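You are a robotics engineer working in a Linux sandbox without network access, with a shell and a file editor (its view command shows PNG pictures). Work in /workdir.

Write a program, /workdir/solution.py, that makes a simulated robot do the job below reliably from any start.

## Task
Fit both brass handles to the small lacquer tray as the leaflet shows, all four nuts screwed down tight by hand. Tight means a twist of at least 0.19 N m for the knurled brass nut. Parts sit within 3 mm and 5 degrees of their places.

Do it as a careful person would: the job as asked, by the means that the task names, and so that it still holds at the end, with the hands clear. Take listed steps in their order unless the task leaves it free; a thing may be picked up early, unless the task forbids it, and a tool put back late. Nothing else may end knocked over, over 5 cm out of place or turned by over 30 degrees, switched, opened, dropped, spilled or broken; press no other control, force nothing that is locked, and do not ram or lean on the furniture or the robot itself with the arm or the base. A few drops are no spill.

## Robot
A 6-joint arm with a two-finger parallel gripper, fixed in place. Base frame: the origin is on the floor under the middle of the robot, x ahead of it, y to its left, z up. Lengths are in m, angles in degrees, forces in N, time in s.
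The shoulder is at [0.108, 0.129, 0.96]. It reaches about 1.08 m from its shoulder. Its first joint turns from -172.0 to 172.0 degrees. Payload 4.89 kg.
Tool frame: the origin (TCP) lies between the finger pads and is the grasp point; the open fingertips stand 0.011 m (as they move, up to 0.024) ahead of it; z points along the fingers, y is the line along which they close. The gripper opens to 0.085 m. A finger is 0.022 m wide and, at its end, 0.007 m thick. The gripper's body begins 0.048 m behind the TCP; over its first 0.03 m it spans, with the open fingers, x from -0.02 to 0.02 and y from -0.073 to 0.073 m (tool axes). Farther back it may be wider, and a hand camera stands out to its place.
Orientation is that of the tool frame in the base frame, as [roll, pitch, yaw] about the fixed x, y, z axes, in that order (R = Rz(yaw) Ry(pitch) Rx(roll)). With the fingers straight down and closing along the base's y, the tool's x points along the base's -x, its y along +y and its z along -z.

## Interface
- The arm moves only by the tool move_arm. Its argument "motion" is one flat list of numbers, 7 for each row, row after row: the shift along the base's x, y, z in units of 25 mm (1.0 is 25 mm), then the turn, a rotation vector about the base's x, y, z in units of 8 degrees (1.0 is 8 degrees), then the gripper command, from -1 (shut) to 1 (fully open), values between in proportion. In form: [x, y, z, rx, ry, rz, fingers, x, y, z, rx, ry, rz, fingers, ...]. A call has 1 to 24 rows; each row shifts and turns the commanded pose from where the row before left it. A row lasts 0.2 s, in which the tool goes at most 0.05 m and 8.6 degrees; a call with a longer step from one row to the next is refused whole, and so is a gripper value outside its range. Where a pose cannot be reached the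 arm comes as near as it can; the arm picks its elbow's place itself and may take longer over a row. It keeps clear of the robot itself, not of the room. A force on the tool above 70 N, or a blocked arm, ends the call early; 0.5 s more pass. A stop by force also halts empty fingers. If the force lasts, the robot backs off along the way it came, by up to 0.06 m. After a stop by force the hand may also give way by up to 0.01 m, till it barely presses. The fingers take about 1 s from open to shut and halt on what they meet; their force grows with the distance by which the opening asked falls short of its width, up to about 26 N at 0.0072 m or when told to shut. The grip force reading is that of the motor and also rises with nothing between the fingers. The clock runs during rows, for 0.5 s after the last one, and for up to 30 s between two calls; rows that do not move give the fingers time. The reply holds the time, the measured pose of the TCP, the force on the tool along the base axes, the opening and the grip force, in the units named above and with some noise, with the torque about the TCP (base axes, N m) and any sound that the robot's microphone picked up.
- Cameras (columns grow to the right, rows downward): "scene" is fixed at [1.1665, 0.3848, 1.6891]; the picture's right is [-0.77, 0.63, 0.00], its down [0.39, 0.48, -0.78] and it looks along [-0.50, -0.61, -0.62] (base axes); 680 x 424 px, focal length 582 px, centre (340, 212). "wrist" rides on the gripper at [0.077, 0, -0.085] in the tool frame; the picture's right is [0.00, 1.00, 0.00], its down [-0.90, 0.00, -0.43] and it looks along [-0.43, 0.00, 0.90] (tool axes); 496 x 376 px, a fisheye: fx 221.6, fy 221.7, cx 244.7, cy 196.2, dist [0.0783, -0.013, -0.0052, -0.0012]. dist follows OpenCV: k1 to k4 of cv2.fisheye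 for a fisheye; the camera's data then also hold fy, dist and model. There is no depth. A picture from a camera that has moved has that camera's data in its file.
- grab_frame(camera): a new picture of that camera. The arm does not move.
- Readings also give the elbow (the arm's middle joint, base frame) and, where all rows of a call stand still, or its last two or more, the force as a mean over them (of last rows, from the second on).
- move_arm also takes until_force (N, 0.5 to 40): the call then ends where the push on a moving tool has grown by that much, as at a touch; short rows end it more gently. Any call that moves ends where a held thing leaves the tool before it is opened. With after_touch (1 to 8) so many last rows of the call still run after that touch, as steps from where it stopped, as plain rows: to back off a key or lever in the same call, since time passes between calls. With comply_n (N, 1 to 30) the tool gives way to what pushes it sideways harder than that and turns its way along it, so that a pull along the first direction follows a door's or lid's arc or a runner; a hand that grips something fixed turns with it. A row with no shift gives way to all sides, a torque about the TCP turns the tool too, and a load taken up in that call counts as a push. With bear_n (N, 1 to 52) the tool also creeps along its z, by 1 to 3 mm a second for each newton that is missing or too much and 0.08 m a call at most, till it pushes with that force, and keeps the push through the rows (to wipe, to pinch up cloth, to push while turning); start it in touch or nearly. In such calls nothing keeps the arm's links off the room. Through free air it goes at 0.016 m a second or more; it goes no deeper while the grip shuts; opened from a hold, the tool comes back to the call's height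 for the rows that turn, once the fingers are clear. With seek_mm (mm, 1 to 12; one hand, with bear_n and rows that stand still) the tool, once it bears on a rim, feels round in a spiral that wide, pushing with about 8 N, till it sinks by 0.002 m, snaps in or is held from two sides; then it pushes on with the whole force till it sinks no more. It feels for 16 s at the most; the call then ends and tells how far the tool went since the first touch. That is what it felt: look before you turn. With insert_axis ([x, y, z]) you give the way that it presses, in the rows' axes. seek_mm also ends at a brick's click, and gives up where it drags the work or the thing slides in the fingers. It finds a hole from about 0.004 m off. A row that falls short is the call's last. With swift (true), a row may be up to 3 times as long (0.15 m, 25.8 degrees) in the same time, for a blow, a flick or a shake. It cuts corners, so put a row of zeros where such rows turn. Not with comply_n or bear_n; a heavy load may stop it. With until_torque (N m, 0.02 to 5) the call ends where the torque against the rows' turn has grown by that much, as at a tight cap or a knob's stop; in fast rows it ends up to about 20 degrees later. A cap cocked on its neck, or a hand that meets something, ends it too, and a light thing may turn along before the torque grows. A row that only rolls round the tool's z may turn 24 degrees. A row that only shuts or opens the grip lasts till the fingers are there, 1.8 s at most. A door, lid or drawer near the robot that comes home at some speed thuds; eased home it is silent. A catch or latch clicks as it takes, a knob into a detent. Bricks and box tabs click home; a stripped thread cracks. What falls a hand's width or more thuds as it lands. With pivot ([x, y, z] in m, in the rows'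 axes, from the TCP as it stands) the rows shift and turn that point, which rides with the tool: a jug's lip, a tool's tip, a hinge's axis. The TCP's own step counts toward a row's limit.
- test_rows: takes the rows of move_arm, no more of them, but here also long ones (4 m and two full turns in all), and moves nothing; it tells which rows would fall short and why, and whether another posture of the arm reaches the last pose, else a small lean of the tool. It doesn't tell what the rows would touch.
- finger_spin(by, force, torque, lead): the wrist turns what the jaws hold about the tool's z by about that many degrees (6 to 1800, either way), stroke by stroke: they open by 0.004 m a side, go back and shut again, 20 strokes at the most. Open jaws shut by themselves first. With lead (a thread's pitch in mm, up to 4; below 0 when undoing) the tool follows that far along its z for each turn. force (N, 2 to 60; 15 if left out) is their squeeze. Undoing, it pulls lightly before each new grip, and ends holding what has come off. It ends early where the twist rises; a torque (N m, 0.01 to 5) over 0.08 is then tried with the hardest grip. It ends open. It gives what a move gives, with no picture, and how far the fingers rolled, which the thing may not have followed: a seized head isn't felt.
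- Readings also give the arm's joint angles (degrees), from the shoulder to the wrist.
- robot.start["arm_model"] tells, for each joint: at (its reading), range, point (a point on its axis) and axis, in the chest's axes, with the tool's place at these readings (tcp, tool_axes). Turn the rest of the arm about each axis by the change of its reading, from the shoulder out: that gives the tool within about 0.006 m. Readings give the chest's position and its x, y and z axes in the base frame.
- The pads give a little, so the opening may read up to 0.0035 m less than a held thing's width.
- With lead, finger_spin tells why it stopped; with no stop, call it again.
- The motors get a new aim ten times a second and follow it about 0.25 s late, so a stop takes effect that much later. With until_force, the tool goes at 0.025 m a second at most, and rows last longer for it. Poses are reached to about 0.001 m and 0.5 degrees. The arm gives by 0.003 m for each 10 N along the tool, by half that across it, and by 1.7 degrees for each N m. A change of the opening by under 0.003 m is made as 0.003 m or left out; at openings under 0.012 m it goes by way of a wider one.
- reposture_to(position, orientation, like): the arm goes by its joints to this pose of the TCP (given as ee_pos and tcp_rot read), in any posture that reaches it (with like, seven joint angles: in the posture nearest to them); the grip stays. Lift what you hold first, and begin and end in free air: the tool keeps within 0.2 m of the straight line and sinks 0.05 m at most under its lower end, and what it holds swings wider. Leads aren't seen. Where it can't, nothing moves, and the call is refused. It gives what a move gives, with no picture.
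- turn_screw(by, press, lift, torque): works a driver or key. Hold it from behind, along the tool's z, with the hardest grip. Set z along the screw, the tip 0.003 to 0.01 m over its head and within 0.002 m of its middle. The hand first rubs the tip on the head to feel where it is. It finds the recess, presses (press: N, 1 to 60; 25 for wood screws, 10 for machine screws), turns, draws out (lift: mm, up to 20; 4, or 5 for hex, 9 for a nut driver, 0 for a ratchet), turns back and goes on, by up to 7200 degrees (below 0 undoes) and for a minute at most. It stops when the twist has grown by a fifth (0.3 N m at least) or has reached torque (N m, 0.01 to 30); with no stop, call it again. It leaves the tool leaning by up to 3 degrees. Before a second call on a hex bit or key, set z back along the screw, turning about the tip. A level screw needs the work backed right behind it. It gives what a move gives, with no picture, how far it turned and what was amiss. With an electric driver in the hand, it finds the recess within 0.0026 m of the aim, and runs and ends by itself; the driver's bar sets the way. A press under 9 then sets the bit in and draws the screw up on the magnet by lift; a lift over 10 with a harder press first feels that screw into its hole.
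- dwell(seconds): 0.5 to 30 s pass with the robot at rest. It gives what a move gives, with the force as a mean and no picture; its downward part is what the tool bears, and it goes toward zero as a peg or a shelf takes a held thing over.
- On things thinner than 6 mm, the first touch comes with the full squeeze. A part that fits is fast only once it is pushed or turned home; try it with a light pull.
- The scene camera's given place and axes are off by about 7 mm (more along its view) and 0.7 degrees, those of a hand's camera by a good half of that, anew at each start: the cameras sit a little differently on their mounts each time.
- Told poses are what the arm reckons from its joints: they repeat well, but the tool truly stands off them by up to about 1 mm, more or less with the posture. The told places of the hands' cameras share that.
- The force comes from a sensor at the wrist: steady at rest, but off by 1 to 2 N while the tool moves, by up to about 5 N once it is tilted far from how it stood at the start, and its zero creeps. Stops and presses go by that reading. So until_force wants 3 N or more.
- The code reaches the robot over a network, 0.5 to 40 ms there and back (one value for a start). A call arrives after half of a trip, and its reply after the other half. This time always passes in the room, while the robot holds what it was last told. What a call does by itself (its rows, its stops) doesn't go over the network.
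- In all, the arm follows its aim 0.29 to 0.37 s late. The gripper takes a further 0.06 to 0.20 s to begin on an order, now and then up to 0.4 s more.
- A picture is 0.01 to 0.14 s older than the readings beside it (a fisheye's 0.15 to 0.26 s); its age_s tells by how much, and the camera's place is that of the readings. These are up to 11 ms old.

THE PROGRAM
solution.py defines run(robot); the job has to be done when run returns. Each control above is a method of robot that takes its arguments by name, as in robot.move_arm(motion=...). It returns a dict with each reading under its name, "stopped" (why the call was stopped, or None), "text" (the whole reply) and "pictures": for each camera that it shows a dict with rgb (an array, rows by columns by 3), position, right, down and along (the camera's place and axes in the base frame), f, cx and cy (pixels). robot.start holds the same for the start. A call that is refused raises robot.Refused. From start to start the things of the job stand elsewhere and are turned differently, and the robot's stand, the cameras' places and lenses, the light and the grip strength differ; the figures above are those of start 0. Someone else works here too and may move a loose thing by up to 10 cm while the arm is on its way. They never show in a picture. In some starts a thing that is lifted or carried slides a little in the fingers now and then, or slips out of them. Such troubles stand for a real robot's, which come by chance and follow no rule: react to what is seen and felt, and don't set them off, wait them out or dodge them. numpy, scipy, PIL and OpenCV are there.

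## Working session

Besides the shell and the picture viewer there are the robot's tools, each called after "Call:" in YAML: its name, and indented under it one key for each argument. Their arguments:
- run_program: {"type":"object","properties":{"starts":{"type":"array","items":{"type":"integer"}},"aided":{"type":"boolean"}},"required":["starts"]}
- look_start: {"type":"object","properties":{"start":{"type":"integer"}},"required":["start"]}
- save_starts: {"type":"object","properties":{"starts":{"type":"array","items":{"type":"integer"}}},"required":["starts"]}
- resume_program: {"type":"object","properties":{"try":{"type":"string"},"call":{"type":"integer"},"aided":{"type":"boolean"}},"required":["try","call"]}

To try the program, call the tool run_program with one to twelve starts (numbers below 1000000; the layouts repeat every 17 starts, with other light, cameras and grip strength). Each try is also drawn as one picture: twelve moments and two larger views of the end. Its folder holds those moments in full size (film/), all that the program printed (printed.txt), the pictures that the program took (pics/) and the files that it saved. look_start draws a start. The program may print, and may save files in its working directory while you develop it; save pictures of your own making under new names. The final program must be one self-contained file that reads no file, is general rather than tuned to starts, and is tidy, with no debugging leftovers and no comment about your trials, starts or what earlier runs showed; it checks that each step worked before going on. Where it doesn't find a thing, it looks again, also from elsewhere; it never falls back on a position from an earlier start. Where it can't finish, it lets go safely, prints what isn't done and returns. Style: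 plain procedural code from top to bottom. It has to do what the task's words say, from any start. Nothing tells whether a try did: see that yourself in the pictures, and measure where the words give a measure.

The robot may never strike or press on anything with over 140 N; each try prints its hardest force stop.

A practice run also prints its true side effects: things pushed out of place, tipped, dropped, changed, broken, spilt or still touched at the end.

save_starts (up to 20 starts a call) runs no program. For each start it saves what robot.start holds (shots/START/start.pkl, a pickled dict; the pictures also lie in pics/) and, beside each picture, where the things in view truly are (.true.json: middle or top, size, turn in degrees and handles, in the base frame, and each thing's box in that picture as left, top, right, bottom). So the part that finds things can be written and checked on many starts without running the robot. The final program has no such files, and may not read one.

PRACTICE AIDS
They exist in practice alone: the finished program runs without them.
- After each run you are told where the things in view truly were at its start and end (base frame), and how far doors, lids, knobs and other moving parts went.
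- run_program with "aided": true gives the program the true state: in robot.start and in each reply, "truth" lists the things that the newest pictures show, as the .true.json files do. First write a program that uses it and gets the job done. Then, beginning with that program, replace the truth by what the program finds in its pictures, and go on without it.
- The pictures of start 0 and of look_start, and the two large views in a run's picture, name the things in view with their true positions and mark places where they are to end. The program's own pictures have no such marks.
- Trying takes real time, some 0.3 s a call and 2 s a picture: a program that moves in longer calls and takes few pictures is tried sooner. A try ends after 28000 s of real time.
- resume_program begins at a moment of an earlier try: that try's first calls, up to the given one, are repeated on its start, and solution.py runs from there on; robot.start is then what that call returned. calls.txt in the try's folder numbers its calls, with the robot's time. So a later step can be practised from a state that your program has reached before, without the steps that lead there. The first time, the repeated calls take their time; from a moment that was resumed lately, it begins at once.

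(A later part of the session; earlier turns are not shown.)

```bash
cd /workdir && wc -l solution.py && sed -n 1,470p solution.py
```

```text
1075 solution.py
"""Fits both brass handles to the lacquer tray: four posts, then two bars, then four nuts.

Each post and nut is first set down on the tray's floor (the "bench"), stood upright there and
gripped anew, so that it sits true in the fingers when it goes onto its stud.

Lengths are in m and angles in degrees. A pose is (TCP, yaw, lean): yaw is the side of the hand
that the camera is on, and a lean above zero raises that side. On the tray, "along" runs to the
robot's left along the long side and "across" runs toward the robot.
"""
import cv2
import numpy as np
from scipy.optimize import least_squares
from scipy.spatial.transform import Rotation

UP = np.array([0.0, 0.0, 1.0])
TABLE_Z, FLOOR_Z, BOARD_Z, RIM_Z, STUD_Z = 0.760, 0.766, 0.768, 0.7975, 0.858
RIM = np.array([0.1796, 0.1196])                      # half sizes of the tray
STUD = np.array([0.1627, 0.1029])                     # a stud, from the tray's middle
FITTED_Z = {'post': 0.820, 'bar': 0.845, 'nut': 0.862}
WIDTH = {'post': 0.018, 'bar': 0.018, 'nut': 0.0255}
PROFILE = {'post': np.array([[-0.02, 0.009], [0.02, 0.009]]),      # (height, radius)
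           'nut': np.array([[-0.0115, 0.0123], [0.0045, 0.0125], [0.0075, 0.0114],
                            [0.0099, 0.0081], [0.0113, 0.0033]])}
PITCH = 0.0015
TIGHT = 0.19                                          # N m
OPEN, SHUT = 0.085, 0.0
TIP, PAD = 0.0225, 0.011                              # a gripping fingertip: reach and half width
CAMERA = np.array([0.077, 0.0, -0.085])
TRAVEL_Z = 0.925

now = {}                                              # the latest readings
job = {}                                              # what is known of the tray and the parts


class Setback(Exception):
    """A step did not work out and has to be begun again."""


def trace(*words):
    np.set_printoptions(suppress=True, linewidth=200)
    print(now['t'], *[np.round(w, 4) if isinstance(w, (float, np.ndarray, list)) else w for w in words])
    job['traced'] = job.get('traced', 0) + (words[0] == 'SETBACK')
    if now['t'] > 2600 or job['traced'] > 1:
        raise SystemExit('dev cap')


# ---------------------------------------------------------------- geometry

def wrap(angle):
    return (angle + 180) % 360 - 180


def unit(angle):
    angle = np.radians(angle)
    return np.stack([np.cos(angle), np.sin(angle), 0 * angle], -1)


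def heading(vector):
    return np.degrees(np.arctan2(vector[1], vector[0]))


def on_tray(along, across, z, tray=None):
    x, y, angle = job['tray'] if tray is None else tray
    return np.array([x, y, z]) + along * unit(angle) + across * unit(angle + 90)


def tray_coords(points, tray=None):
    x, y, angle = job['tray'] if tray is None else tray
    return (points - np.array([x, y, 0])) @ unit(np.array([angle, angle + 90])).T


def fitted_part(kind, place):
    """A part as it sits when fitted; place is the signs of (along, across)."""
    axis = unit(job['tray'][2] + 90) if kind == 'bar' else UP
    return {'kind': kind, 'mid': on_tray(*STUD * place, FITTED_Z[kind]), 'axis': axis}


def foot_depth(kind, axes):
    """How far the lowest point of a part lies under its middle."""
    if kind == 'bar':
        return np.full(len(axes), 0.005)
    heights, radii = PROFILE[kind].T
    rise = axes[:, 2:]
    return (radii * np.sqrt(np.maximum(0, 1 - rise ** 2)) - heights * rise).max(1)


def skin(part):
    """Points on the surface of a part, section by section."""
    side = np.cross(part['axis'], [0.01, 0.02, 1])
    side /= np.linalg.norm(side)
    frame = np.array([side, np.cross(side, part['axis']), part['axis']])
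    if part['kind'] == 'bar':
        points = [[(w, h, s) for w in (-0.01, 0.01) for h in (-0.005, 0.005)]
                  for s in np.linspace(-0.116, 0.116, 33)]
    else:
        heights, radii = PROFILE[part['kind']].T
        points = [np.interp(s, heights, radii) * unit(np.arange(0, 360, 30)) + s * UP
                  for s in np.linspace(heights[0], heights[-1], 9)]
    return part['mid'] + np.array(points) @ frame


# ---------------------------------------------------------------- cameras

def make_view(picture):
    left, _, right = np.linalg.svd(np.column_stack([picture[k] for k in ('right', 'down', 'along')]))
    return {'rgb': picture['rgb'].astype(np.float32), 'at': np.array(picture['position'], float),
            'axes': left @ right, 'focal': np.array([picture['f'], picture.get('fy', picture['f'])]),
            'centre': np.array([picture['cx'], picture['cy']]), 'dist': picture.get('dist')}


def corrected(view, error):
    """The view with its camera shifted and turned by the error of its mount."""
    return dict(view, at=view['at'] + view['axes'] @ error[:3],
                axes=view['axes'] @ Rotation.from_rotvec(error[3:]).as_matrix())


def fisheye_gain(view, angle):
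    return np.polyval([*view['dist'][::-1], 1], angle ** 2)


def project(view, points):
    local = (points - view['at']) @ view['axes']
    if view['dist'] is None:
        scale = 1 / np.maximum(local[..., 2], 1e-6)
    else:
        off_axis = np.hypot(local[..., 0], local[..., 1]) + 1e-12
        angle = np.minimum(np.arctan2(off_axis, local[..., 2]), 1.4)
        scale = angle * fisheye_gain(view, angle) / off_axis
    return view['centre'] + view['focal'] * scale[..., None] * local[..., :2]


def unproject(view, pixels, z):
    """Where the hand camera's rays through these pixels meet the height z."""
    offset = (pixels - view['centre']) / view['focal']
    angle = radius = np.linalg.norm(offset, axis=1) + 1e-12
    for _ in range(8):
        angle = radius / fisheye_gain(view, angle)
    rays = np.c_[offset * (np.sin(angle) / radius)[:, None], np.cos(angle)] @ view['axes'].T
    return view['at'] + rays * (z - view['at'][2]) / rays[:, 2:]


def visible(view, pixels):
    """Which pixels lie in the picture, and for the hand camera clear of the fingers."""
    if view['dist'] is None:
        return ((pixels > 1) & (pixels < np.array(view['rgb'].shape[1::-1]) - 2)).all(-1)
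    return ((np.linalg.norm(pixels - view['centre'], axis=-1) < 232)
            & (pixels[..., 1] > 3) & (pixels[..., 1] < 216))


def sample(image, pixels, how=cv2.INTER_LINEAR):
    return cv2.remap(image, pixels.astype(np.float32), None, how, borderMode=cv2.BORDER_REPLICATE)


def level_grid(middle, half, cell, z):
    steps = np.arange(-half, half, cell)
    x, y = np.meshgrid(middle[0] + steps, middle[1] + steps)
    return np.dstack([x, y, np.full_like(x, z)])


def outside_box(cells, cell, angle, half_length, half_width):
    """A square kernel of distances outside a turned rectangle."""
    x, y = np.meshgrid(*[np.arange(-cells, cells + 1) * cell] * 2)
    c, s, _ = unit(angle)
    return np.maximum(abs(x * c + y * s) - half_length, abs(y * c - x * s) - half_width)


# ---------------------------------------------------------------- seeing the tray

def spot_tray(view):
    """The likeliest (x, y, angle) of a black rectangle of the tray's size on wood."""
    grid = level_grid((0, 0), 1.0, 0.005, 0.785)
    pixels = project(view, grid)
    top, seen = sample(view['rgb'], pixels), visible(view, pixels)
    warm = np.clip((top[..., 0] - top[..., 2]) / 50, 0, 1)
    dark = np.clip((110 - top.max(2)) / 60, 0, 1)
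    best, best_score = None, -1
    for angle in np.arange(0.0, 180, 3):
        out = outside_box(50, 0.005, angle, *RIM)
        score = 1.0 * (np.hypot(grid[..., 0], grid[..., 1]) < 0.9)
        for cue, zone in ((dark, (out < -0.003) & (out > -0.03)), (1 - warm, out < -0.003),
                          ((1 - dark) * (1 + warm) / 2, (out > 0.012) & (out < 0.035))):
            score *= cv2.filter2D(cue * seen, -1, zone / zone.sum(), borderType=cv2.BORDER_CONSTANT)
        if score.max() > best_score:
            middle = grid.reshape(-1, 3)[score.argmax()]
            faces_robot = unit(angle + 90) @ middle < 0
            best, best_score = np.array([*middle[:2], angle + 180 * (not faces_robot)]), score.max()
    return best


def rim_edges(view, tray, reach):
    """Pixels where the black rim gives way to wood, as rows of (column, row, side of the tray)."""
    warmth = cv2.GaussianBlur(view['rgb'][..., 0] - view['rgb'][..., 2], (0, 0), 0.7)
    middle, found = on_tray(0, 0, RIM_Z, tray), []
    for side in range(4):
        outward, lengthwise = unit(tray[2] + 90 * side), unit(tray[2] + 90 * side + 90)
        away, half = RIM[side % 2], RIM[1 - side % 2] - 0.012
        if (view['at'] - middle) @ outward > away - 0.005:
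            continue
        lines = project(view, middle + np.arange(-half, half, 0.006)[:, None, None] * lengthwise
                        + np.linspace(away - reach, away + reach, 61)[:, None] * outward)
        slopes = np.gradient(sample(warmth, lines, cv2.INTER_CUBIC), axis=1)
        for line, slope in zip(lines, slopes):
            peak = slope[2:-2].argmax() + 2
            if visible(view, line).all() and slope[peak] > 4 * np.linalg.norm(line[1] - line[0]):
                near = np.linalg.norm(line - line[peak], axis=1) < 2.5
                weights = np.maximum(slope - slope[peak] / 2, 0) * near
                found.append([*(weights @ line / weights.sum()), side])
    return np.array(found).reshape(-1, 3)


def rim_misses(unknowns, views, edges):
    """How many pixels the edges lie off the rim, then how unlikely the camera's error is."""
    tray, error, misses = unknowns[:3], unknowns[3:], []
    for view, edge in zip(views, edges):
        view = corrected(view, error) if len(error) else view
        points, side = unproject(view, edge[:, :2], RIM_Z), edge[:, 2].astype(int)
        off = ((points - on_tray(0, 0, RIM_Z, tray)) * unit(tray[2] + 90 * side)).sum(1) - RIM[side % 2]
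        misses.append(off * view['focal'][0] * (view['at'][2] - RIM_Z) / ((points - view['at']) ** 2).sum(1))
    return np.concatenate(misses + [error * np.repeat([75, 30], 3)[:len(error)]])


def fit_rim(views, guess, reaches):
    """Fits the tray's pose, and the camera's error if the guess holds one, to the rim.

    Also gives the number of edge points that agree, on the worse seen pair of sides.
    """
    scales = [0.001, 0.001, 0.3, 0.001, 0.001, 0.001, 0.005, 0.005, 0.005][:len(guess)]
    for reach in reaches:
        edges = [rim_edges(corrected(view, guess[3:]) if len(guess) > 3 else view, guess[:3], reach)
                 for view in views]
        pairs = np.concatenate(edges)[:, 2] % 2
        if len(pairs) < 10:
            return guess, 0
        fit = least_squares(rim_misses, guess, args=(views, edges), loss='cauchy',
                            f_scale=max(0.3, 170 * (reach - 0.003)), x_scale=scales)
        guess = fit.x
    agree = abs(fit.fun[:len(pairs)]) < 0.7
    return guess, min((agree & (pairs == pair)).sum() for pair in (0, 1))


# ---------------------------------------------------------------- seeing the parts

def disc(diameter):
    return cv2.getStructuringElement(cv2.MORPH_ELLIPSE, (int(diameter) | 1,) * 2)


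def add_cues(view):
    """Adds maps of brass (-1 to 1), holes, edges, green and other things that are not wood."""
    rgb = cv2.GaussianBlur(view['rgb'], (0, 0), 0.7) + 6
    red, green, blue = np.ascontiguousarray(np.log(rgb).transpose(2, 0, 1))
    pixels = np.dstack(np.indices(red.shape)[::-1])
    seen = visible(view, pixels)
    wood = seen & (red - blue > 0.45) & (red - green > 0.15) & (rgb[..., 0] > 60) & (rgb[..., 0] < 250)
    if wood.sum() < 500:
        wood = seen
    # On wood brass stands out as yellower, on the black lacquer as warmer.
    hue = 2 * green - red - blue
    excess = hue - np.median(hue[wood]) - 0.27 - 0.1 * np.clip(np.median(red[wood]) - red, 0, 1.5)
    excess[red - green < -0.02] = -1
    lacquer = np.zeros_like(seen)
    lacquer[seen] = (abs(tray_coords(unproject(view, pixels[seen], RIM_Z))) < RIM - 0.004).all(1)
    if lacquer.sum() > 500:
        warmth = np.log((rgb[..., 0] + 4) / (rgb[..., 2] + 4))
        hue = np.where(lacquer, warmth, hue)
        excess = np.where(lacquer, warmth - np.percentile(warmth[lacquer], 70) - 0.2, excess)
    pixels_per_m = view['focal'][0] / (view['at'][2] - 0.79)
    peak = cv2.morphologyEx(green, cv2.MORPH_TOPHAT, disc(0.024 * pixels_per_m))
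    glint = np.min([(peak - np.where(lacquer, np.float32(0.25), 0.13)) / 0.05, (0.13 - red + green) / 0.04,
                    (green - np.median(green[wood]) - 0.15) / 0.05], 0)
    view['brass'] = np.clip(np.maximum(excess / 0.1, glint), -1, 1) * seen
    view['hole'] = np.clip(cv2.morphologyEx(red, cv2.MORPH_BLACKHAT, disc(0.011 * pixels_per_m)) / 0.8, 0, 1)
    view['edge'] = np.dstack([cv2.Sobel(cue, -1, *way) / 8 for cue in (hue / 0.25, green / 0.3)
                              for way in ((1, 0), (0, 1))])
    view['green'] = ((green - red > 0.25) & (green - blue > 0.2)).astype(np.float32)
    view['other'] = ((red - blue < 0.2) & (view['brass'] < 0)).astype(np.float32)


def overlay(views, cue, grid):
    """The mean of a cue over the views that show a level grid from nearby; -1 where under two do."""
    total, count = 0, 0
    for view in views:
        pixels = project(view, grid)
        seen = visible(view, pixels) & (np.linalg.norm((grid - view['at'])[..., :2], axis=2) < 0.24)
        total, count = total + sample(view[cue], pixels) * seen, count + seen
    return np.where(count >= 2, total / np.maximum(count, 1), -1).astype(np.float32)


def explain(views, sections):
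    """Takes the brass that a known solid accounts for out of the views."""
    for view in views:
        mask = np.zeros(view['brass'].shape, np.uint8)
        for first in range(0, len(sections) - 1, 8):
            pixels = project(view, sections[first:first + 9].reshape(-1, 3))
            cv2.fillConvexPoly(mask, cv2.convexHull(pixels.round().astype(np.int32)), 1)
        view['brass'][(cv2.dilate(mask, np.ones((3, 3))) > 0) & (view['brass'] > 0)] = 0


def prepare(views, middle, half, known):
    """Readies views for a search round a spot, leaving out known parts and yellow sponges."""
    for view in views:
        add_cues(view)
    grid = level_grid(middle, half + 0.1, 0.002, 0.792)
    count, labels = cv2.connectedComponents((overlay(views, 'green', grid) > 0.6).astype(np.uint8))
    for label in range(1, count):
        if (labels == label).sum() > 150:
            explain(views, np.array([grid[labels == label], grid[labels == label] - 0.032 * UP]))
    for part in known:
        explain(views, skin(part))


def outlines(view, kind, mids, axes):
    """The silhouettes of a post or nut in many poses, as polygons of 20 corners."""
    heights, radii = PROFILE[kind].T[..., None]
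    first = np.cross(axes, [0.31, 0.53, 0.79])
    first /= np.linalg.norm(first, axis=1, keepdims=True)
    rings = mids[:, None] + axes[:, None] * heights
    centres = project(view, rings)
    a, b = (project(view, rings + e[:, None] * radii) - centres for e in (first, np.cross(axes, first)))
    normals = unit(np.arange(0, 360, 18))[:, :2].T
    bulge = np.hypot(a @ normals, b @ normals) + 1e-9
    corners = centres[:, :, None] + ((a @ normals)[..., None] * a[:, :, None]
                                     + (b @ normals)[..., None] * b[:, :, None]) / bulge[..., None]
    return np.take_along_axis(corners, (centres @ normals + bulge).argmax(1)[:, None, :, None], 1)[:, 0]


def match(view, kind, mids, axes):
    """Scores poses by the brass in their silhouettes, the edges round them and their dark bores."""
    corners = outlines(view, kind, mids, axes)
    sides = np.roll(corners, -1, 1) - corners
    pixels = (corners[:, :, None] + sides[:, :, None] * np.linspace(0.1, 0.9, 5)[:, None]).reshape(len(mids), -1, 2)
    sides = np.repeat(sides / 5, 5, 1)
    score = (sample(view['row sums'], pixels - [0.5, 0]) * sides[..., 1]).sum(1)
    lengths = np.linalg.norm(sides, axis=2) + 1e-6
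    slopes = sample(view['edge'], pixels)
    yellower, brighter = ((slopes[..., k + 1] * sides[..., 0] - slopes[..., k] * sides[..., 1]) / lengths for k in (0, 2))
    score += 12 * (np.tanh(np.hypot(np.maximum(yellower, 0), brighter)) * lengths * visible(view, pixels)).sum(1)
    for facing in (-axes, axes) if kind == 'post' else (-axes,):
        bores = mids - facing * PROFILE[kind][0, 0]
        distance = np.linalg.norm(view['at'] - bores, axis=1)
        shown = np.clip(((view['at'] - bores) * facing).sum(1) / distance - 0.2, 0, 1)
        pixels = project(view, bores)[None]
        darkness = ((sample(view['hole'], pixels) - 0.35) * visible(view, pixels))[0]
        score += 2e-4 * shown * darkness * (view['focal'][0] / distance) ** 2
    return score


def filling(views, part):
    """The mean of the brass map within a part's silhouettes."""
    values = []
    for view in views:
        corners = outlines(view, part['kind'], part['mid'][None], part['axis'][None])[0]
        mask = cv2.fillConvexPoly(np.zeros(view['brass'].shape, np.uint8), corners.round().astype(np.int32), 1)
        values.append(view['brass'][mask > 0])
    return np.concatenate(values).mean()


def fit_part(views, spot):
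    """The post or nut that best explains the brass near a spot, or None."""
    spot = np.array([*spot[:2], 0.78])
    views = [view for view in views
             if visible(view, project(view, spot)) and np.linalg.norm((spot - view['at'])[:2]) < 0.24]
    if len(views) < 2:
        return None
    for view in views:
        sums = np.cumsum(view['brass'], 1)
        view['row sums'] = sums - sums[:, [int(project(view, spot)[0])]]
    in_tray = (abs(tray_coords(spot)) < RIM).all()
    lowest, highest = (FLOOR_Z, FLOOR_Z) if in_tray else (TABLE_Z - 0.001, BOARD_Z + 0.005)
    random, fits = np.random.default_rng(0), []
    for kind in PROFILE:
        trials = np.r_[spot[:2], FLOOR_Z, 0, 0, 0] + random.normal(0, [0.004, 0.004, 0.004, 1, 1, 1], (600, 6))
        trials[:100, 3:], trials[100:160, 3:] = UP, -UP
        for narrowing in 0.75 ** np.arange(10):
            trials[:, 2] = trials[:, 2].clip(lowest, highest)
            trials[:, 3:] /= np.linalg.norm(trials[:, 3:], axis=1, keepdims=True)
            mids = trials[:, :3] + foot_depth(kind, trials[:, 3:])[:, None] * UP
            scores = sum(match(view, kind, mids, trials[:, 3:]) for view in views)
            order = np.argsort(-scores)[:25]
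            best = {'kind': kind, 'mid': mids[order[0]], 'axis': trials[order[0], 3:], 'score': scores.max()}
            jitter = random.normal(0, narrowing, (200, 6)) * np.repeat([0.002, 0.25], 3)
            trials = np.r_[trials[order], np.repeat(trials[order], 8, 0) + jitter]
        fits.append(best)
    part = max(fits, key=lambda fit: fit['score'])
    if part['kind'] == 'post' and part['axis'][2] < 0:
        part['axis'] = -part['axis']
    part['fill'] = filling(views, part)
    return part if part['fill'] > 0.25 else None


def find_bars(views, middle, half):
    grid = level_grid(middle, half, 0.002, 0.785)
    top, peaks, bars = overlay(views, 'brass', grid), [], []
    for angle in np.arange(0, 180, 1.5):
        out = outside_box(65, 0.002, angle, 0.115, 0.009)
        body, margin = np.clip(0.5 - out / 0.002, 0, 1), (out > 0.006) & (out < 0.012)
        score = cv2.filter2D(top, -1, body / body.sum() - margin / margin.sum() / 2, borderType=cv2.BORDER_REPLICATE)
        for row, column in np.argwhere((score > 0.8) & (score == cv2.dilate(score, np.ones((9, 9))))):
            peaks.append({'kind': 'bar', 'mid': grid[row, column] - 0.002 * UP, 'axis': unit(angle),
                          'fill': score[row, column]})
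    for peak in sorted(peaks, key=lambda peak: -peak['fill']):
        if all(np.linalg.norm(np.cross(peak['mid'] - bar['mid'], bar['axis'])) > 0.016
               or np.linalg.norm(peak['mid'] - bar['mid']) > 0.2 for bar in bars):
            bars.append(peak)
    return bars


def find_parts(views, middle, half):
    """All loose bars, posts and nuts round a spot, but for those printed on the leaflet."""
    parts = find_bars(views, middle, half)
    for bar in parts:
        explain(views, skin(bar))
    grid = level_grid(middle, half, 0.002, 0.778)
    along, across = tray_coords(grid, job['first tray']).transpose(2, 0, 1)
    closed = (across < -0.14) & (abs(along) < 0.31)
    for _ in range(20):
        top = np.where(closed, -1, cv2.GaussianBlur(overlay(views, 'brass', grid), (0, 0), 2.5))
        if top.max() < 0.1:
            break
        spot = grid.reshape(-1, 3)[top.argmax()]
        closed |= np.linalg.norm(grid - spot, axis=2) < 0.015
        part = fit_part(views, spot)
        if part:
            parts.append(part)
            explain(views, skin(part))
    return parts


def find_clutter(views, middle, half):
    """Points on the tops of things beside the tray that are neither wood nor brass."""
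    grid = level_grid(middle, half, 0.004, 0.786)
    found = cv2.morphologyEx((overlay(views, 'other', grid) > 0.7).astype(np.uint8), cv2.MORPH_OPEN, disc(5))
    return grid[(found > 0) & (abs(tray_coords(grid)) > RIM + 0.01).any(2)]


def find_circle(view, guess, radius, reach):
    """The middle of a level circle near the guess, and the share of its edge that shows."""
    image = np.log(cv2.GaussianBlur(view['rgb'], (0, 0), 0.6) + 25)
    ring = unit(np.arange(0, 360, 10))
    for half in (reach, 0.0006):
        mids = level_grid(guess, half, half / 14, guess[2]).reshape(-1, 3)
        inner, outer = (sample(image, project(view, mids[:, None] + r * ring), cv2.INTER_CUBIC)
                        for r in (radius - 0.0006, radius + 0.0006))
        scores = np.tanh(np.linalg.norm(inner - outer, axis=2) / 0.5).mean(1)
        guess = mids[scores.argmax()]
    return guess, scores.max()


# ---------------------------------------------------------------- moving the arm

def hand(yaw, lean):
    return Rotation.from_euler('yxz', [lean, 180, yaw], degrees=True).as_matrix()


def pose_with(tool_point, place, yaw, lean):
    """The pose that brings a point of the tool frame to a place."""
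    return place - hand(yaw, lean) @ tool_point, yaw, lean


def at_height(pose, z):
    return np.array([*pose[0][:2], z]), *pose[1:]


def note(reply):
    axes = Rotation.from_euler('xyz', reply['tcp_rot'], degrees=True).as_matrix()
    now.update(reply, tcp=np.array(reply['ee_pos']), axes=axes)
    now['pose'] = now['tcp'], heading(axes[:, 0]), np.degrees(np.arcsin(axes[2, 0]))


def twist_of_wrist(pose):
    """How far the last joint is from the middle of its range in a pose."""
```

```bash
cd /workdir && sed -n 470,1000p solution.py
```

```text
    """How far the last joint is from the middle of its range in a pose."""
    reach = pose[0][:2] - job['column']
    return wrap(pose[1] - heading(reach) + np.degrees(np.arcsin(min(1, 0.134 / np.linalg.norm(reach)))) - 180)


def rows_through(poses, step=0.045, turn=7.5):
    """Shifts and turns from the measured pose through the poses, within the wrist's range."""
    start, axes, rows = now['pose'], now['axes'], []
    for goal in poses:
        swing = twist_of_wrist(goal) - twist_of_wrist(start)
        swing += wrap(goal[1] - start[1] - swing)
        shift, tilt = goal[0] - start[0], goal[2] - start[2]
        count = int(max(np.linalg.norm(shift) / step, np.hypot(swing, tilt) / turn)) + 1
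        for share in np.arange(1, count + 1) / count:
            before, axes = axes, hand(start[1] + share * swing, start[2] + share * tilt)
            rows.append([*shift / count / 0.025, *Rotation.from_matrix(axes @ before.T).as_rotvec(degrees=True) / 8])
        start = goal
    return rows


def flatten(rows):
    return [float(value) for row in rows for value in (*row, 2 * job['width'] / OPEN - 1)]


def drive(robot, rows, **guard):
    """Runs rows; True if the guard ended them at a touch."""
    for first in range(0, len(rows), 24):
        note(robot.move_arm(motion=flatten(rows[first:first + 24]), **guard))
        held = job['held']
        if held and now['opening'] < held['width'] - 0.008:
            job['held'] = None
            raise Setback(f"the {held['kind']} slipped out of the fingers")
        if now['stopped']:
            if not guard:
                raise Setback(now['stopped'])
            return True
    return False


def grip(robot, width):
    job['width'] = min(width, OPEN)
    drive(robot, [[0] * 6])


def creep(robot, distance, step=0.001, force=3):
    """Goes up (or, below zero, down) in short steps; True if it met something."""
    count = int(abs(distance) / step) + 1
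    return drive(robot, [[0, 0, distance / count / 0.025, 0, 0, 0]] * count, until_force=force)


def rise(robot, z=TRAVEL_Z):
    if now['tcp'][2] < z - 0.03:
        drive(robot, rows_through([at_height(now['pose'], z)], step=0.025))


def travel(robot, pose):
    """Goes up, over and, feeling its way, down to a pose, and comes to rest there."""
    rise(robot)
    drive(robot, rows_through([at_height(pose, max(pose[0][2], TRAVEL_Z))]) + [[0] * 6] * 2)
    if pose[0][2] < TRAVEL_Z - 0.001 and drive(robot, rows_through([pose], step=0.005) + [[0] * 6] * 2, until_force=6):
        job['blocked'].append(pose)
        raise Setback('the hand met something on its way down')


def settle(robot, pose, tool_points):
    """Goes to a nearby pose and corrects it till the tool's points stand over their places."""
    places = pose[0] + np.atleast_2d(tool_points) @ hand(*pose[1:]).T
    for _ in range(8):
        drive(robot, rows_through([pose], step=0.02) + [[0] * 6])
        miss = np.linalg.norm((now['tcp'] + np.atleast_2d(tool_points) @ now['axes'].T - places)[:, :2], axis=1).max()
        if miss < 0.00035:
            return
    if miss > 0.003:
        raise Setback('the arm cannot hold the pose')


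def reachable(robot, poses):
    """Whether the arm gets to the poses from above, with some room to spare round the last."""
    tcp, yaw, lean = poses[-1]
    spare = [(tcp + 0.007 * unit(angle), yaw, lean) for angle in (0, 90, 180, 270)]
    rows = rows_through([at_height(poses[0], max(poses[0][0][2], TRAVEL_Z)), *poses, *spare], step=0.3, turn=35)
    return 'would fall short' not in robot.test_rows(motion=flatten(rows[:24]))


def obstacles(but=None):
    """Points on all that the hand must keep clear of."""
    points = [skin(part).reshape(-1, 3) for part in known_parts(but)] + [job['clutter']]
    for sign in (-1, 1):
        for share in np.linspace(-1, 1, 61):
            points.append([on_tray(*(RIM - inset) * place, RIM_Z) for place in ((sign, share), (share, sign))
                           for inset in (0, 0.008)])
        points.append([on_tray(*STUD * (sign, side), z) for side in (-1, 1) for z in (0.81, 0.83, STUD_Z)])
    points.append([on_tray(along, -0.14 - 0.095 * share, TABLE_Z + 0.265 * share, job['first tray'])
                   for along in np.arange(-0.28, 0.32, 0.02) for share in np.linspace(0, 1, 15)])
    return np.concatenate(points)


def crowding(poses, width, points):
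    """By how many mm the hand, opened to a width, lacks a safe gap to the points."""
    half, gap = width / 2, 0.006
    boxes = np.array([[(-PAD, half, -0.02), (PAD, half + 0.008, TIP)],
                      [(-0.018, half, -0.05), (0.018, half + 0.025, -0.012)],
                      [(-0.045, -0.075, -0.3), (0.045, 0.075, -0.048)],
                      [(0.04, -0.03, -0.13), (0.1, 0.03, -0.065)]])
    for tcp, yaw, lean in poses:
        local = (points - tcp) @ hand(yaw, lean)
        local[:, 1] = abs(local[:, 1])
        for low, high in boxes:
            gap = min(gap, np.maximum(low - local, local - high).max(1).min())
    return 1000 * (0.006 - gap)


def choose(robot, options, width, points):
    """Of options (cost, poses), the poses that are cheapest, least crowded and within reach."""
    ranked = sorted(options, key=lambda option: option[0] + crowding(option[1], width, points) / 2)
    for _, poses in ranked:
        if reachable(robot, poses):
            trace('  chose', *poses[0][1:], 'crowding', crowding(poses, width, points))
            return poses
    raise Setback('no pose for it is within reach')


# ---------------------------------------------------------------- looking

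def photo(robot, pose=None):
    if pose:
        travel(robot, pose)
    return corrected(make_view(robot.grab_frame(camera='wrist')['pictures']['wrist']), job['camera error'])


def known_parts(but=None):
    return [part for part in job['loose'] if part is not but] + [fitted_part(*item) for item in job['fitted']]


def locate_tray(robot):
    """Finds the tray afresh, and from its rim how the hand camera truly sits on its mount."""
    job['camera error'] = np.zeros(6)
    for attempt in range(4):
        if attempt:
            travel(robot, (job['home'] + 0.1 * unit(120 * attempt), 180, 0))
        guess = spot_tray(make_view(robot.grab_frame(camera='scene')['pictures']['scene']))
        if 'tray' in job and attempt % 2 == 0:
            guess = job['tray']
        view = photo(robot, (on_tray(0, -0.03, 1.13, guess), guess[2] + 90, 0))
        found, support = fit_rim([view], np.r_[spot_tray(view), np.zeros(6)], (0.02, 0.008, 0.005))
        trace('spotted', guess, found, support)
        if support < 20:
            continue
        guess = found[:3]
        middle = on_tray(0, 0, 0.9, guess)
        yaw = -twist_of_wrist((middle, 0, 0))
        views = [photo(robot, (middle, yaw + turn, 0)) for turn in (135, 45, -45, -135)]
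        views += [photo(robot, (on_tray(0.07, 0, 1.0, guess), yaw + turn, 0)) for turn in (-135, -45, 45, 135)]
        found, support = fit_rim(views, np.r_[guess, np.zeros(6)], (0.02, 0.008, 0.004, 0.004))
        trace('tray', found, support)
        if support > 150:
            job['tray'], job['camera error'] = found[:3], found[3:]
            job.setdefault('first tray', found[:3])
            return
    raise Setback('the tray was not found')


def measure_tray(robot, pose):
    """Corrects the tray's pose by a look from near a pose; False if the rim is not where it was."""
    ahead = pose[0] + hand(*pose[1:]) @ CAMERA + 0.002 * pose[2] * unit(pose[1])
    inside = on_tray(*np.clip(tray_coords(ahead), 0.03 - RIM, RIM - 0.03), 0)
    view = photo(robot, at_height((pose[0] + inside - ahead, *pose[1:]), TRAVEL_Z))
    tray, support = fit_rim([view], job['tray'], (0.006, 0.004))
    trace('  rim', tray - job['tray'], support)
    if support >= 10:
        job['tray'] = tray
    return support >= 10


def check_tray(robot, pose=None):
    if not measure_tray(robot, pose or (on_tray(0, -0.02, 0), job['tray'][2] + 90, 0)):
        raise Setback('the tray is not where it was')


def survey(robot, wide):
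    """Looks over the table beside the tray, or over the tray and all round it, for loose parts."""
    tray, views = job['first tray'], []
    stations = np.arange(-0.24, 0.7, 0.11) if wide else np.arange(0.2, 0.6, 0.11)
    for across, row in ((0.075, stations), (-0.075, stations[::-1])):
        for along in row:
            yaw = tray[2] + (150 if along < 0 else 0)
            pose = pose_with(CAMERA, on_tray(along, across, 1.035, tray), yaw, 0)
            if reachable(robot, [pose]):
                views.append(photo(robot, pose))
    middle, half = on_tray(stations.mean(), 0, 0, tray), np.ptp(stations) / 2 + 0.16
    job['loose'] = []
    prepare(views, middle, half, known_parts())
    job['clutter'] = find_clutter(views, middle, half)
    job['loose'] = find_parts(views, middle, half)
    for part in job['loose']:
        trace('found', part['kind'], part['mid'], part['axis'].round(2), float(part['fill']))


def next_part(robot, kind):
    """The loose part of a kind to take next: a clearly seen one in the tray or with room round it."""
    def cost(part):
        room = min([np.linalg.norm(other['mid'] - part['mid']) for other in known_parts(part)] + [0.06])
        in_tray = (abs(tray_coords(part['mid'])) < RIM).all()
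        failures = sum(np.linalg.norm(spot - part['mid']) < 0.015 for spot in job['tried'])
        return failures - in_tray - 10 * room - min(part['fill'], 0.5) * 4

    if not any(part['kind'] == kind for part in job['loose']):
        survey(robot, wide=True)
    parts = [part for part in job['loose'] if part['kind'] == kind]
    if not parts:
        raise Setback(f'no loose {kind} is in sight')
    part = min(parts, key=cost)
    job['tried'].append(part['mid'])
    return part


def look_at(robot, part):
    """Measures a loose part anew from close by."""
    spot = np.array([*part['mid'][:2], TRAVEL_Z])
    if part['kind'] == 'bar':
        yaws = heading(part['axis']) + np.array([-90, 90])
    else:
        yaws = job['tray'][2] + np.arange(0, 360, 45)
    options = [(abs(wrap(yaw - job['tray'][2] - 45)) / 100,
                [pose_with(offset, spot, yaw, 0) for offset in ((0.1, 0.07, 0), (0.1, -0.07, 0), (0.06, 0, 0))])
               for yaw in yaws]
    views = [photo(robot, pose) for pose in choose(robot, options, OPEN, obstacles())]
    prepare(views, spot, 0.1, known_parts(part))
    if part['kind'] == 'bar':
        found = max(find_bars(views, spot, 0.16), key=lambda bar: bar['fill'], default=None)
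    else:
        grid = level_grid(spot, 0.024, 0.002, 0.778)
        top = cv2.GaussianBlur(overlay(views, 'brass', grid), (0, 0), 2.5)
        found = fit_part(views, grid.reshape(-1, 3)[(top - 10 * np.linalg.norm((grid - spot)[..., :2], axis=2)).argmax()])
    if found is None:
        raise Setback(f"the {part['kind']} is no longer where it was")
    trace('look', found['kind'], found['mid'], found['axis'].round(2), float(found['fill']), 'moved', found['mid'] - part['mid'])
    if found['kind'] != part['kind']:
        raise Setback(f"what seemed a {part['kind']} is a {found['kind']}")
    part.update(found)


# ---------------------------------------------------------------- taking and setting down

def tip_depth(lean):
    """How far the lowest corner of a gripping finger lies under the TCP."""
    return TIP * np.cos(np.radians(lean)) + PAD * abs(np.sin(np.radians(lean)))


def pinch_point(lean):
    """The point between the pads, near their lowest corner, that is put on a part's middle."""
    return np.array([-0.006 * np.clip(lean / 30, -1, 1), 0, 0.02])


def grasp_pose(part, yaw, lean):
    foot = part['mid'][2] - foot_depth(part['kind'], part['axis'][None])[0]
    if part['kind'] == 'bar':
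        low = max(foot - 0.004, FLOOR_Z + 0.002)
    elif part['kind'] == 'post':
        low = foot + (0.014 if part['axis'][2] > 0.7 else 0.002)
    else:
        low = foot + 0.003
    return at_height(pose_with(pinch_point(lean), part['mid'], yaw, lean), low + tip_depth(lean))


def grip_width(part, yaw):
    """How wide a part is between fingers that close at right angles to a yaw."""
    ends_on = part['kind'] == 'post' and abs(part['axis'] @ unit(yaw + 90)) > 0.7
    return 0.04 if ends_on else WIDTH[part['kind']]


def take(robot, part, pose):
    """Lowers the fingers round a part, feeling their way, grips it and lifts it."""
    width = grip_width(part, pose[1])
    grip(robot, width + 0.014)
    above = at_height(pose, pose[0][2] + 0.038)
    travel(robot, above)
    settle(robot, above, pinch_point(pose[2]))
    if creep(robot, pose[0][2] - now['tcp'][2], step=0.002):
        trace('  touched', now['tcp'][2] - pose[0][2], now['ft_force'])
        if now['tcp'][2] > pose[0][2] + 0.007:
            job['blocked'].append(pose)
            raise Setback(f"something is in the way of the fingers at the {part['kind']}")
        drive(robot, rows_through([at_height(pose, now['tcp'][2] + 0.003)]))
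    grip(robot, SHUT)
    drive(robot, [[0] * 6] * 2)
    trace('  grip', now['tcp'] - pose[0], now['opening'], now['grasp_force'], now['ft_force'])
    if abs(now['opening'] - width) > 0.004:
        job['blocked'].append(pose)
        grip(robot, max(width, now['opening']) + 0.014)
        raise Setback(f"the fingers did not close on the {part['kind']}")
    job['loose'] = [other for other in job['loose'] if other is not part]
    job['held'] = {'kind': part['kind'], 'width': now['opening'], 'from': (part['mid'], *pose[1:]),
                   'mid': (part['mid'] - now['tcp']) @ now['axes'] * [1, 0, 1], 'axis': part['axis'] @ now['axes']}
    rise(robot)


def held_mid():
    return now['tcp'] + now['axes'] @ job['held']['mid']


def let_go(robot):
    width, job['held'] = job['held']['width'], None
    grip(robot, width + 0.016)


def set_down(robot, place, yaw, lean):
    """Lowers the held part till it is borne with its middle near a place, and lets it go."""
    held = job['held']
    travel(robot, pose_with(held['mid'], place + 0.016 * UP, yaw, lean))
    if not creep(robot, -0.035, step=0.0015):
        raise Setback(f"nothing bears the {held['kind']}")
    part = {'kind': held['kind'], 'mid': held_mid(), 'axis': now['axes'] @ held['axis'], 'fill': 1}
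    trace('  set', part['mid'] - place, now['ft_force'])
    job['loose'].append(part)
    let_go(robot)
    rise(robot)
    return part


def bench(but=None):
    """A free spot on the tray's floor."""
    spots = [on_tray(-0.03, across, FLOOR_Z) for across in (0, 0.055, -0.055)]
    others = [part['mid'] for part in job['loose'] if part is not but] + [pose[0] for pose in job['blocked']]
    return max(spots, key=lambda spot: min([np.linalg.norm((other - spot)[:2]) for other in others] + [0.05]))


def set_on_bench(robot, lean):
    """Sets the held part on the bench; if it lies, then with its top toward the tray's left end."""
    held, angle = job['held'], job['tray'][2]
    axis = hand(0, lean) @ held['axis']
    place = bench() + foot_depth(held['kind'], axis[None])[0] * UP
    if abs(axis[2]) < 0.7 and lean < 45:
        wanted = angle - heading(axis) + np.array([0, 180] if held['kind'] == 'post' else [0])
    else:
        wanted = np.array([angle + 90 + 90 * np.sign(lean)])
    options = [(abs(wrap(yaw - wanted)).min() / 100 + abs(wrap(yaw - angle - 90)) / 1000,
                [pose_with(held['mid'], place, yaw, lean)]) for yaw in wanted[0] + np.arange(0, 360, 30)]
    return set_down(robot, place, choose(robot, options, held['width'], obstacles())[0][1], lean)


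def best_grasp(robot, part):
    """The grasp of a loose post or nut that keeps best clear of its neighbours."""
    lying, options = abs(part['axis'][2]) < 0.7, []
    for turn in np.arange(0, 360, 90 if lying else 15):
        yaw = heading(part['axis']) + turn
        for lean in (0, 15, -15, 30, -30):
            pose = grasp_pose(part, yaw, lean)
            repeats = sum(np.linalg.norm(old[0] - pose[0]) < 0.02 and abs(wrap(2 * (old[1] - yaw))) < 80
                          for old in job['blocked'])
            ends_on = lying and turn % 180 != 0
            options.append((abs(lean) / 20 + abs(twist_of_wrist(pose)) / 300 + 2 * ends_on + 4 * repeats, [pose]))
    return choose(robot, options, WIDTH[part['kind']] + 0.014, obstacles(part))[0]


def fetch_upright(robot, kind, yaw, lean):
    """Brings a post or nut to the bench, stands it up there and takes it, centred, with a lean."""
    part = next_part(robot, kind)
    for _ in range(8):
        look_at(robot, part)
        angle, axis = job['tray'][2], part['axis']
        if kind == 'post' and axis[2] < 0.7 and axis @ unit(angle) < 0:
            part['axis'] = axis = -axis
        on_bench = np.linalg.norm((part['mid'] - bench(part))[:2]) < 0.03
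        if on_bench and axis[2] > 0.7:
            part.update(axis=UP, mid=np.array([*part['mid'][:2], FLOOR_Z + foot_depth(kind, UP[None])[0]]))
            height, radius = PROFILE[kind][1]
            view = photo(robot, pose_with(CAMERA, part['mid'] + 0.21 * UP, yaw, lean))
            middle, shown = find_circle(view, part['mid'] + height * UP, radius, 0.003)
            trace('  circle', middle - part['mid'], float(shown))
            if shown > 0.4:
                part['mid'][:2] = middle[:2]
            take(robot, part, grasp_pose(part, yaw, lean))
            return
        if on_bench and (axis[2] < -0.7 or abs(wrap(heading(axis) - angle)) < 25):
            take(robot, part, grasp_pose(part, angle if axis[2] < -0.7 else heading(axis), -40))
            part = set_on_bench(robot, 50)
        else:
            pose = best_grasp(robot, part)
            take(robot, part, pose)
            check_tray(robot)
            part = set_on_bench(robot, pose[2])
    raise Setback(f'the {kind} would not stand upright')


# ---------------------------------------------------------------- the steps of the leaflet

def stud_posture(robot, corner):
    """The yaw and lean for work on a stud, and how far the hand can swing to either side there."""
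    nut, options = fitted_part('nut', corner), []
    for lean in (0, 20, 30, 40):
        swing, best = (30, 180) if lean else (60, 90)
        for turn in range(90, 240, 30):
            yaw = job['tray'][2] + turn
            options.append((lean / 20 + abs(turn - best) / 100,
                            [grasp_pose(nut, yaw + side, lean) for side in (0, -swing, swing)]))
    points = obstacles()
    poses = choose(robot, options, 0.04, points[np.linalg.norm((points - nut['mid'])[:, :2], axis=1) > 0.05])
    return poses[0][1], poses[0][2], poses[2][1] - poses[0][1]


def hover_over_stud(robot, kind, corner, yaw, lean):
    """Brings the held post or nut just over a stud, and yields at each spot to try for its bore."""
    held = job['held']
    foot = held['mid'] + held['axis'] * PROFILE[kind][0, 0]
    check_tray(robot, pose_with(foot, on_tray(*STUD * corner, STUD_Z), yaw, lean))
    stud = on_tray(*STUD * corner, STUD_Z + 0.012)
    travel(robot, pose_with(foot, stud, yaw, lean))
    spots = [(0, 0), (1.3, 0), (1.3, 180), (1.3, 60), (1.3, 240), (1.3, 120), (1.3, 300), (2.6, 0), (2.6, 180)]
    spots += [(2.4, turn) for turn in range(30, 360, 30) if turn != 180] + [(4, 0), (4, 180)]
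    for millimetres, turn in spots:
        settle(robot, pose_with(foot, stud + millimetres / 1000 * unit(yaw + turn), yaw, lean), foot)
        touched = creep(robot, -0.022)
        trace('  tap', millimetres, turn, touched, (now['tcp'] + now['axes'] @ foot)[2], now['ft_force'])
        height = (now['tcp'] + now['axes'] @ foot)[2]
        yield touched
        stud[2] = height + 0.005
    raise Setback(f'the {kind} did not find its stud')


def post_stands(robot, corner):
    view = photo(robot, pose_with(CAMERA, on_tray(0.08 * corner[0], 0.025 + 0.055 * corner[1], 1.01), job['tray'][2] + 90, 0))
    add_cues(view)
    fill = filling([view], fitted_part('post', corner))
    trace('  post fill', float(fill))
    return fill > -0.3


def fit_post(robot, corner):
    yaw, lean, _ = stud_posture(robot, corner)
    fetch_upright(robot, 'post', yaw, lean)
    for touched in hover_over_stud(robot, 'post', corner, yaw, lean):
        if not touched:
            break
    if not (creep(robot, FITTED_Z['post'] + 0.012 - held_mid()[2], step=0.002) or creep(robot, -0.022)):
        raise Setback('the post went down beside its stud')
    trace('  seat', held_mid(), now['ft_force'])
    let_go(robot)
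    if not post_stands(robot, corner):
        raise Setback('the post is not on its stud')
    job['fitted'].append(('post', corner))


def measure_held_bar(robot, lean):
    """Finds the hole at the camera's end of the held bar; gives the two holes in the tool frame."""
    held = job['held']
    forward = hand(0, lean).T @ unit(0)
    guess = held_mid() + now['axes'] @ forward * STUD[1] + 0.005 * UP
    hole, shown = find_circle(photo(robot), guess, 0.0045, 0.008)
    trace('  hole', (hole - guess) @ now['axes'], float(shown))
    if shown < 0.3:
        raise Setback('the hole of the bar is not where it should be')
    near = (hole - 0.005 * UP - now['tcp']) @ now['axes']
    forward = (near - held['mid']) / np.linalg.norm(near - held['mid'])
    held['mid'] = near - STUD[1] * forward
    return np.array([near, near - 2 * STUD[1] * forward])


def feel_top(robot, part, yaw, lean):
    """The height of a part's top, felt with the shut fingers."""
    rise(robot)
    grip(robot, SHUT)
    travel(robot, at_height(grasp_pose(part, yaw, lean), part['mid'][2] + 0.03 + tip_depth(lean)))
    creep(robot, -0.035, step=0.0015)
    return now['tcp'][2] - tip_depth(lean)


def fit_bar(robot, end):
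    goal = fitted_part('bar', end)
    options = [(lean, [grasp_pose(goal, job['tray'][2] + 90, lean)]) for lean in (0, 20, 30, 35, 40, 45)]
    lean = choose(robot, options, OPEN, [UP * 9])[0][2]
    bar = next_part(robot, 'bar')
    look_at(robot, bar)
    options = [(abs(wrap(yaw - job['tray'][2] - 90)) / 100, [grasp_pose(bar, yaw, lean)])
               for yaw in heading(bar['axis']) + np.array([0, 180])]
    take(robot, bar, choose(robot, options, 0.032, obstacles(bar))[0])
    check_tray(robot, (on_tray(0.11 * end[0], 0, 0), job['tray'][2] + 90, lean))
    holes = measure_held_bar(robot, lean)
    held, goal = job['held'], fitted_part('bar', end)
    yaw = job['tray'][2] + 90 - heading(hand(0, lean) @ (holes[0] - holes[1]))
    travel(robot, pose_with(held['mid'], goal['mid'] + 0.031 * UP, yaw, lean))
    tries = [(0, 0, 0), (0, 0, 1), (0, 0, -1), (0, 1, 0), (0, -1, 0), (1, 0, 0), (-1, 0, 0),
             (0, 1, 1), (0, -1, -1), (0, 1, -1), (0, -1, 1), (2, 0, 0), (-2, 0, 0)]
    for lengthwise, near, far in 0.0016 * np.array(tries):
        place = goal['mid'] + lengthwise * unit(yaw) + (near + far) / 2 * unit(yaw + 90) + 0.031 * UP
        settle(robot, pose_with(held['mid'], place, yaw + np.degrees((near - far) / 2 / STUD[1]), lean), holes)
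        touched = creep(robot, -0.04)
        trace('  bar', lengthwise, near, far, touched, held_mid(), now['ft_force'], now['ft_torque'])
        if touched and held_mid()[2] < FITTED_Z['bar'] + 0.005:
            break
        drive(robot, rows_through([at_height(now['pose'], now['tcp'][2] + place[2] - held_mid()[2])], step=0.01))
    else:
        raise Setback('the bar did not go over its studs')
    let_go(robot)
    height = feel_top(robot, goal, yaw, lean) - 0.005
    trace('  bar height', height)
    if abs(height - FITTED_Z['bar']) > 0.0045:
        goal['mid'][2] = height
        rise(robot)
        take(robot, goal, grasp_pose(goal, yaw, lean))
        job['held']['from'] = held['from']
        raise Setback('the bar does not lie on its posts')
    job['fitted'].append(('bar', end))


def start_nut(robot, corner, yaw, lean):
    """Sets a nut on a stud so that the thread takes it and it stands a light pull."""
    fetch_upright(robot, 'nut', yaw, lean)
    for touched in hover_over_stud(robot, 'nut', corner, yaw, lean):
        if touched and creep(robot, 0.005, force=4):
            break
    trace('  engaged', held_mid(), now['ft_force'])
    let_go(robot)
    job['fitted'].append(('nut', corner))


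def twist_on(point):
    """The torque about the upright through a point."""
    return (np.array(now['ft_torque']) + np.cross(now['tcp'] - point, now['ft_force']))[2]


def tighten(robot, corner, yaw, lean, swing):
    """Turns a nut stroke by stroke till it withstands the twist asked for, twice running."""
    nut, slack, idle, twists = fitted_part('nut', corner), WIDTH['nut'] + 0.012, [], []
    grip(robot, slack)
    for turned in np.arange(0, 2600, 2 * swing):
        nut['mid'][2] = FITTED_Z['nut'] + max(0, 0.0055 - PITCH * turned / 360)
        stroke = [grasp_pose(nut, yaw + side, lean) for side in np.linspace(swing, -swing, int(swing / 3.5) + 1)]
        drive(robot, rows_through([pose for pose in stroke[::-1] if wrap(pose[1] - now['pose'][1]) > 0] or stroke[:1]))
        idle.append(twist_on(nut['mid']))
        grip(robot, SHUT)
```

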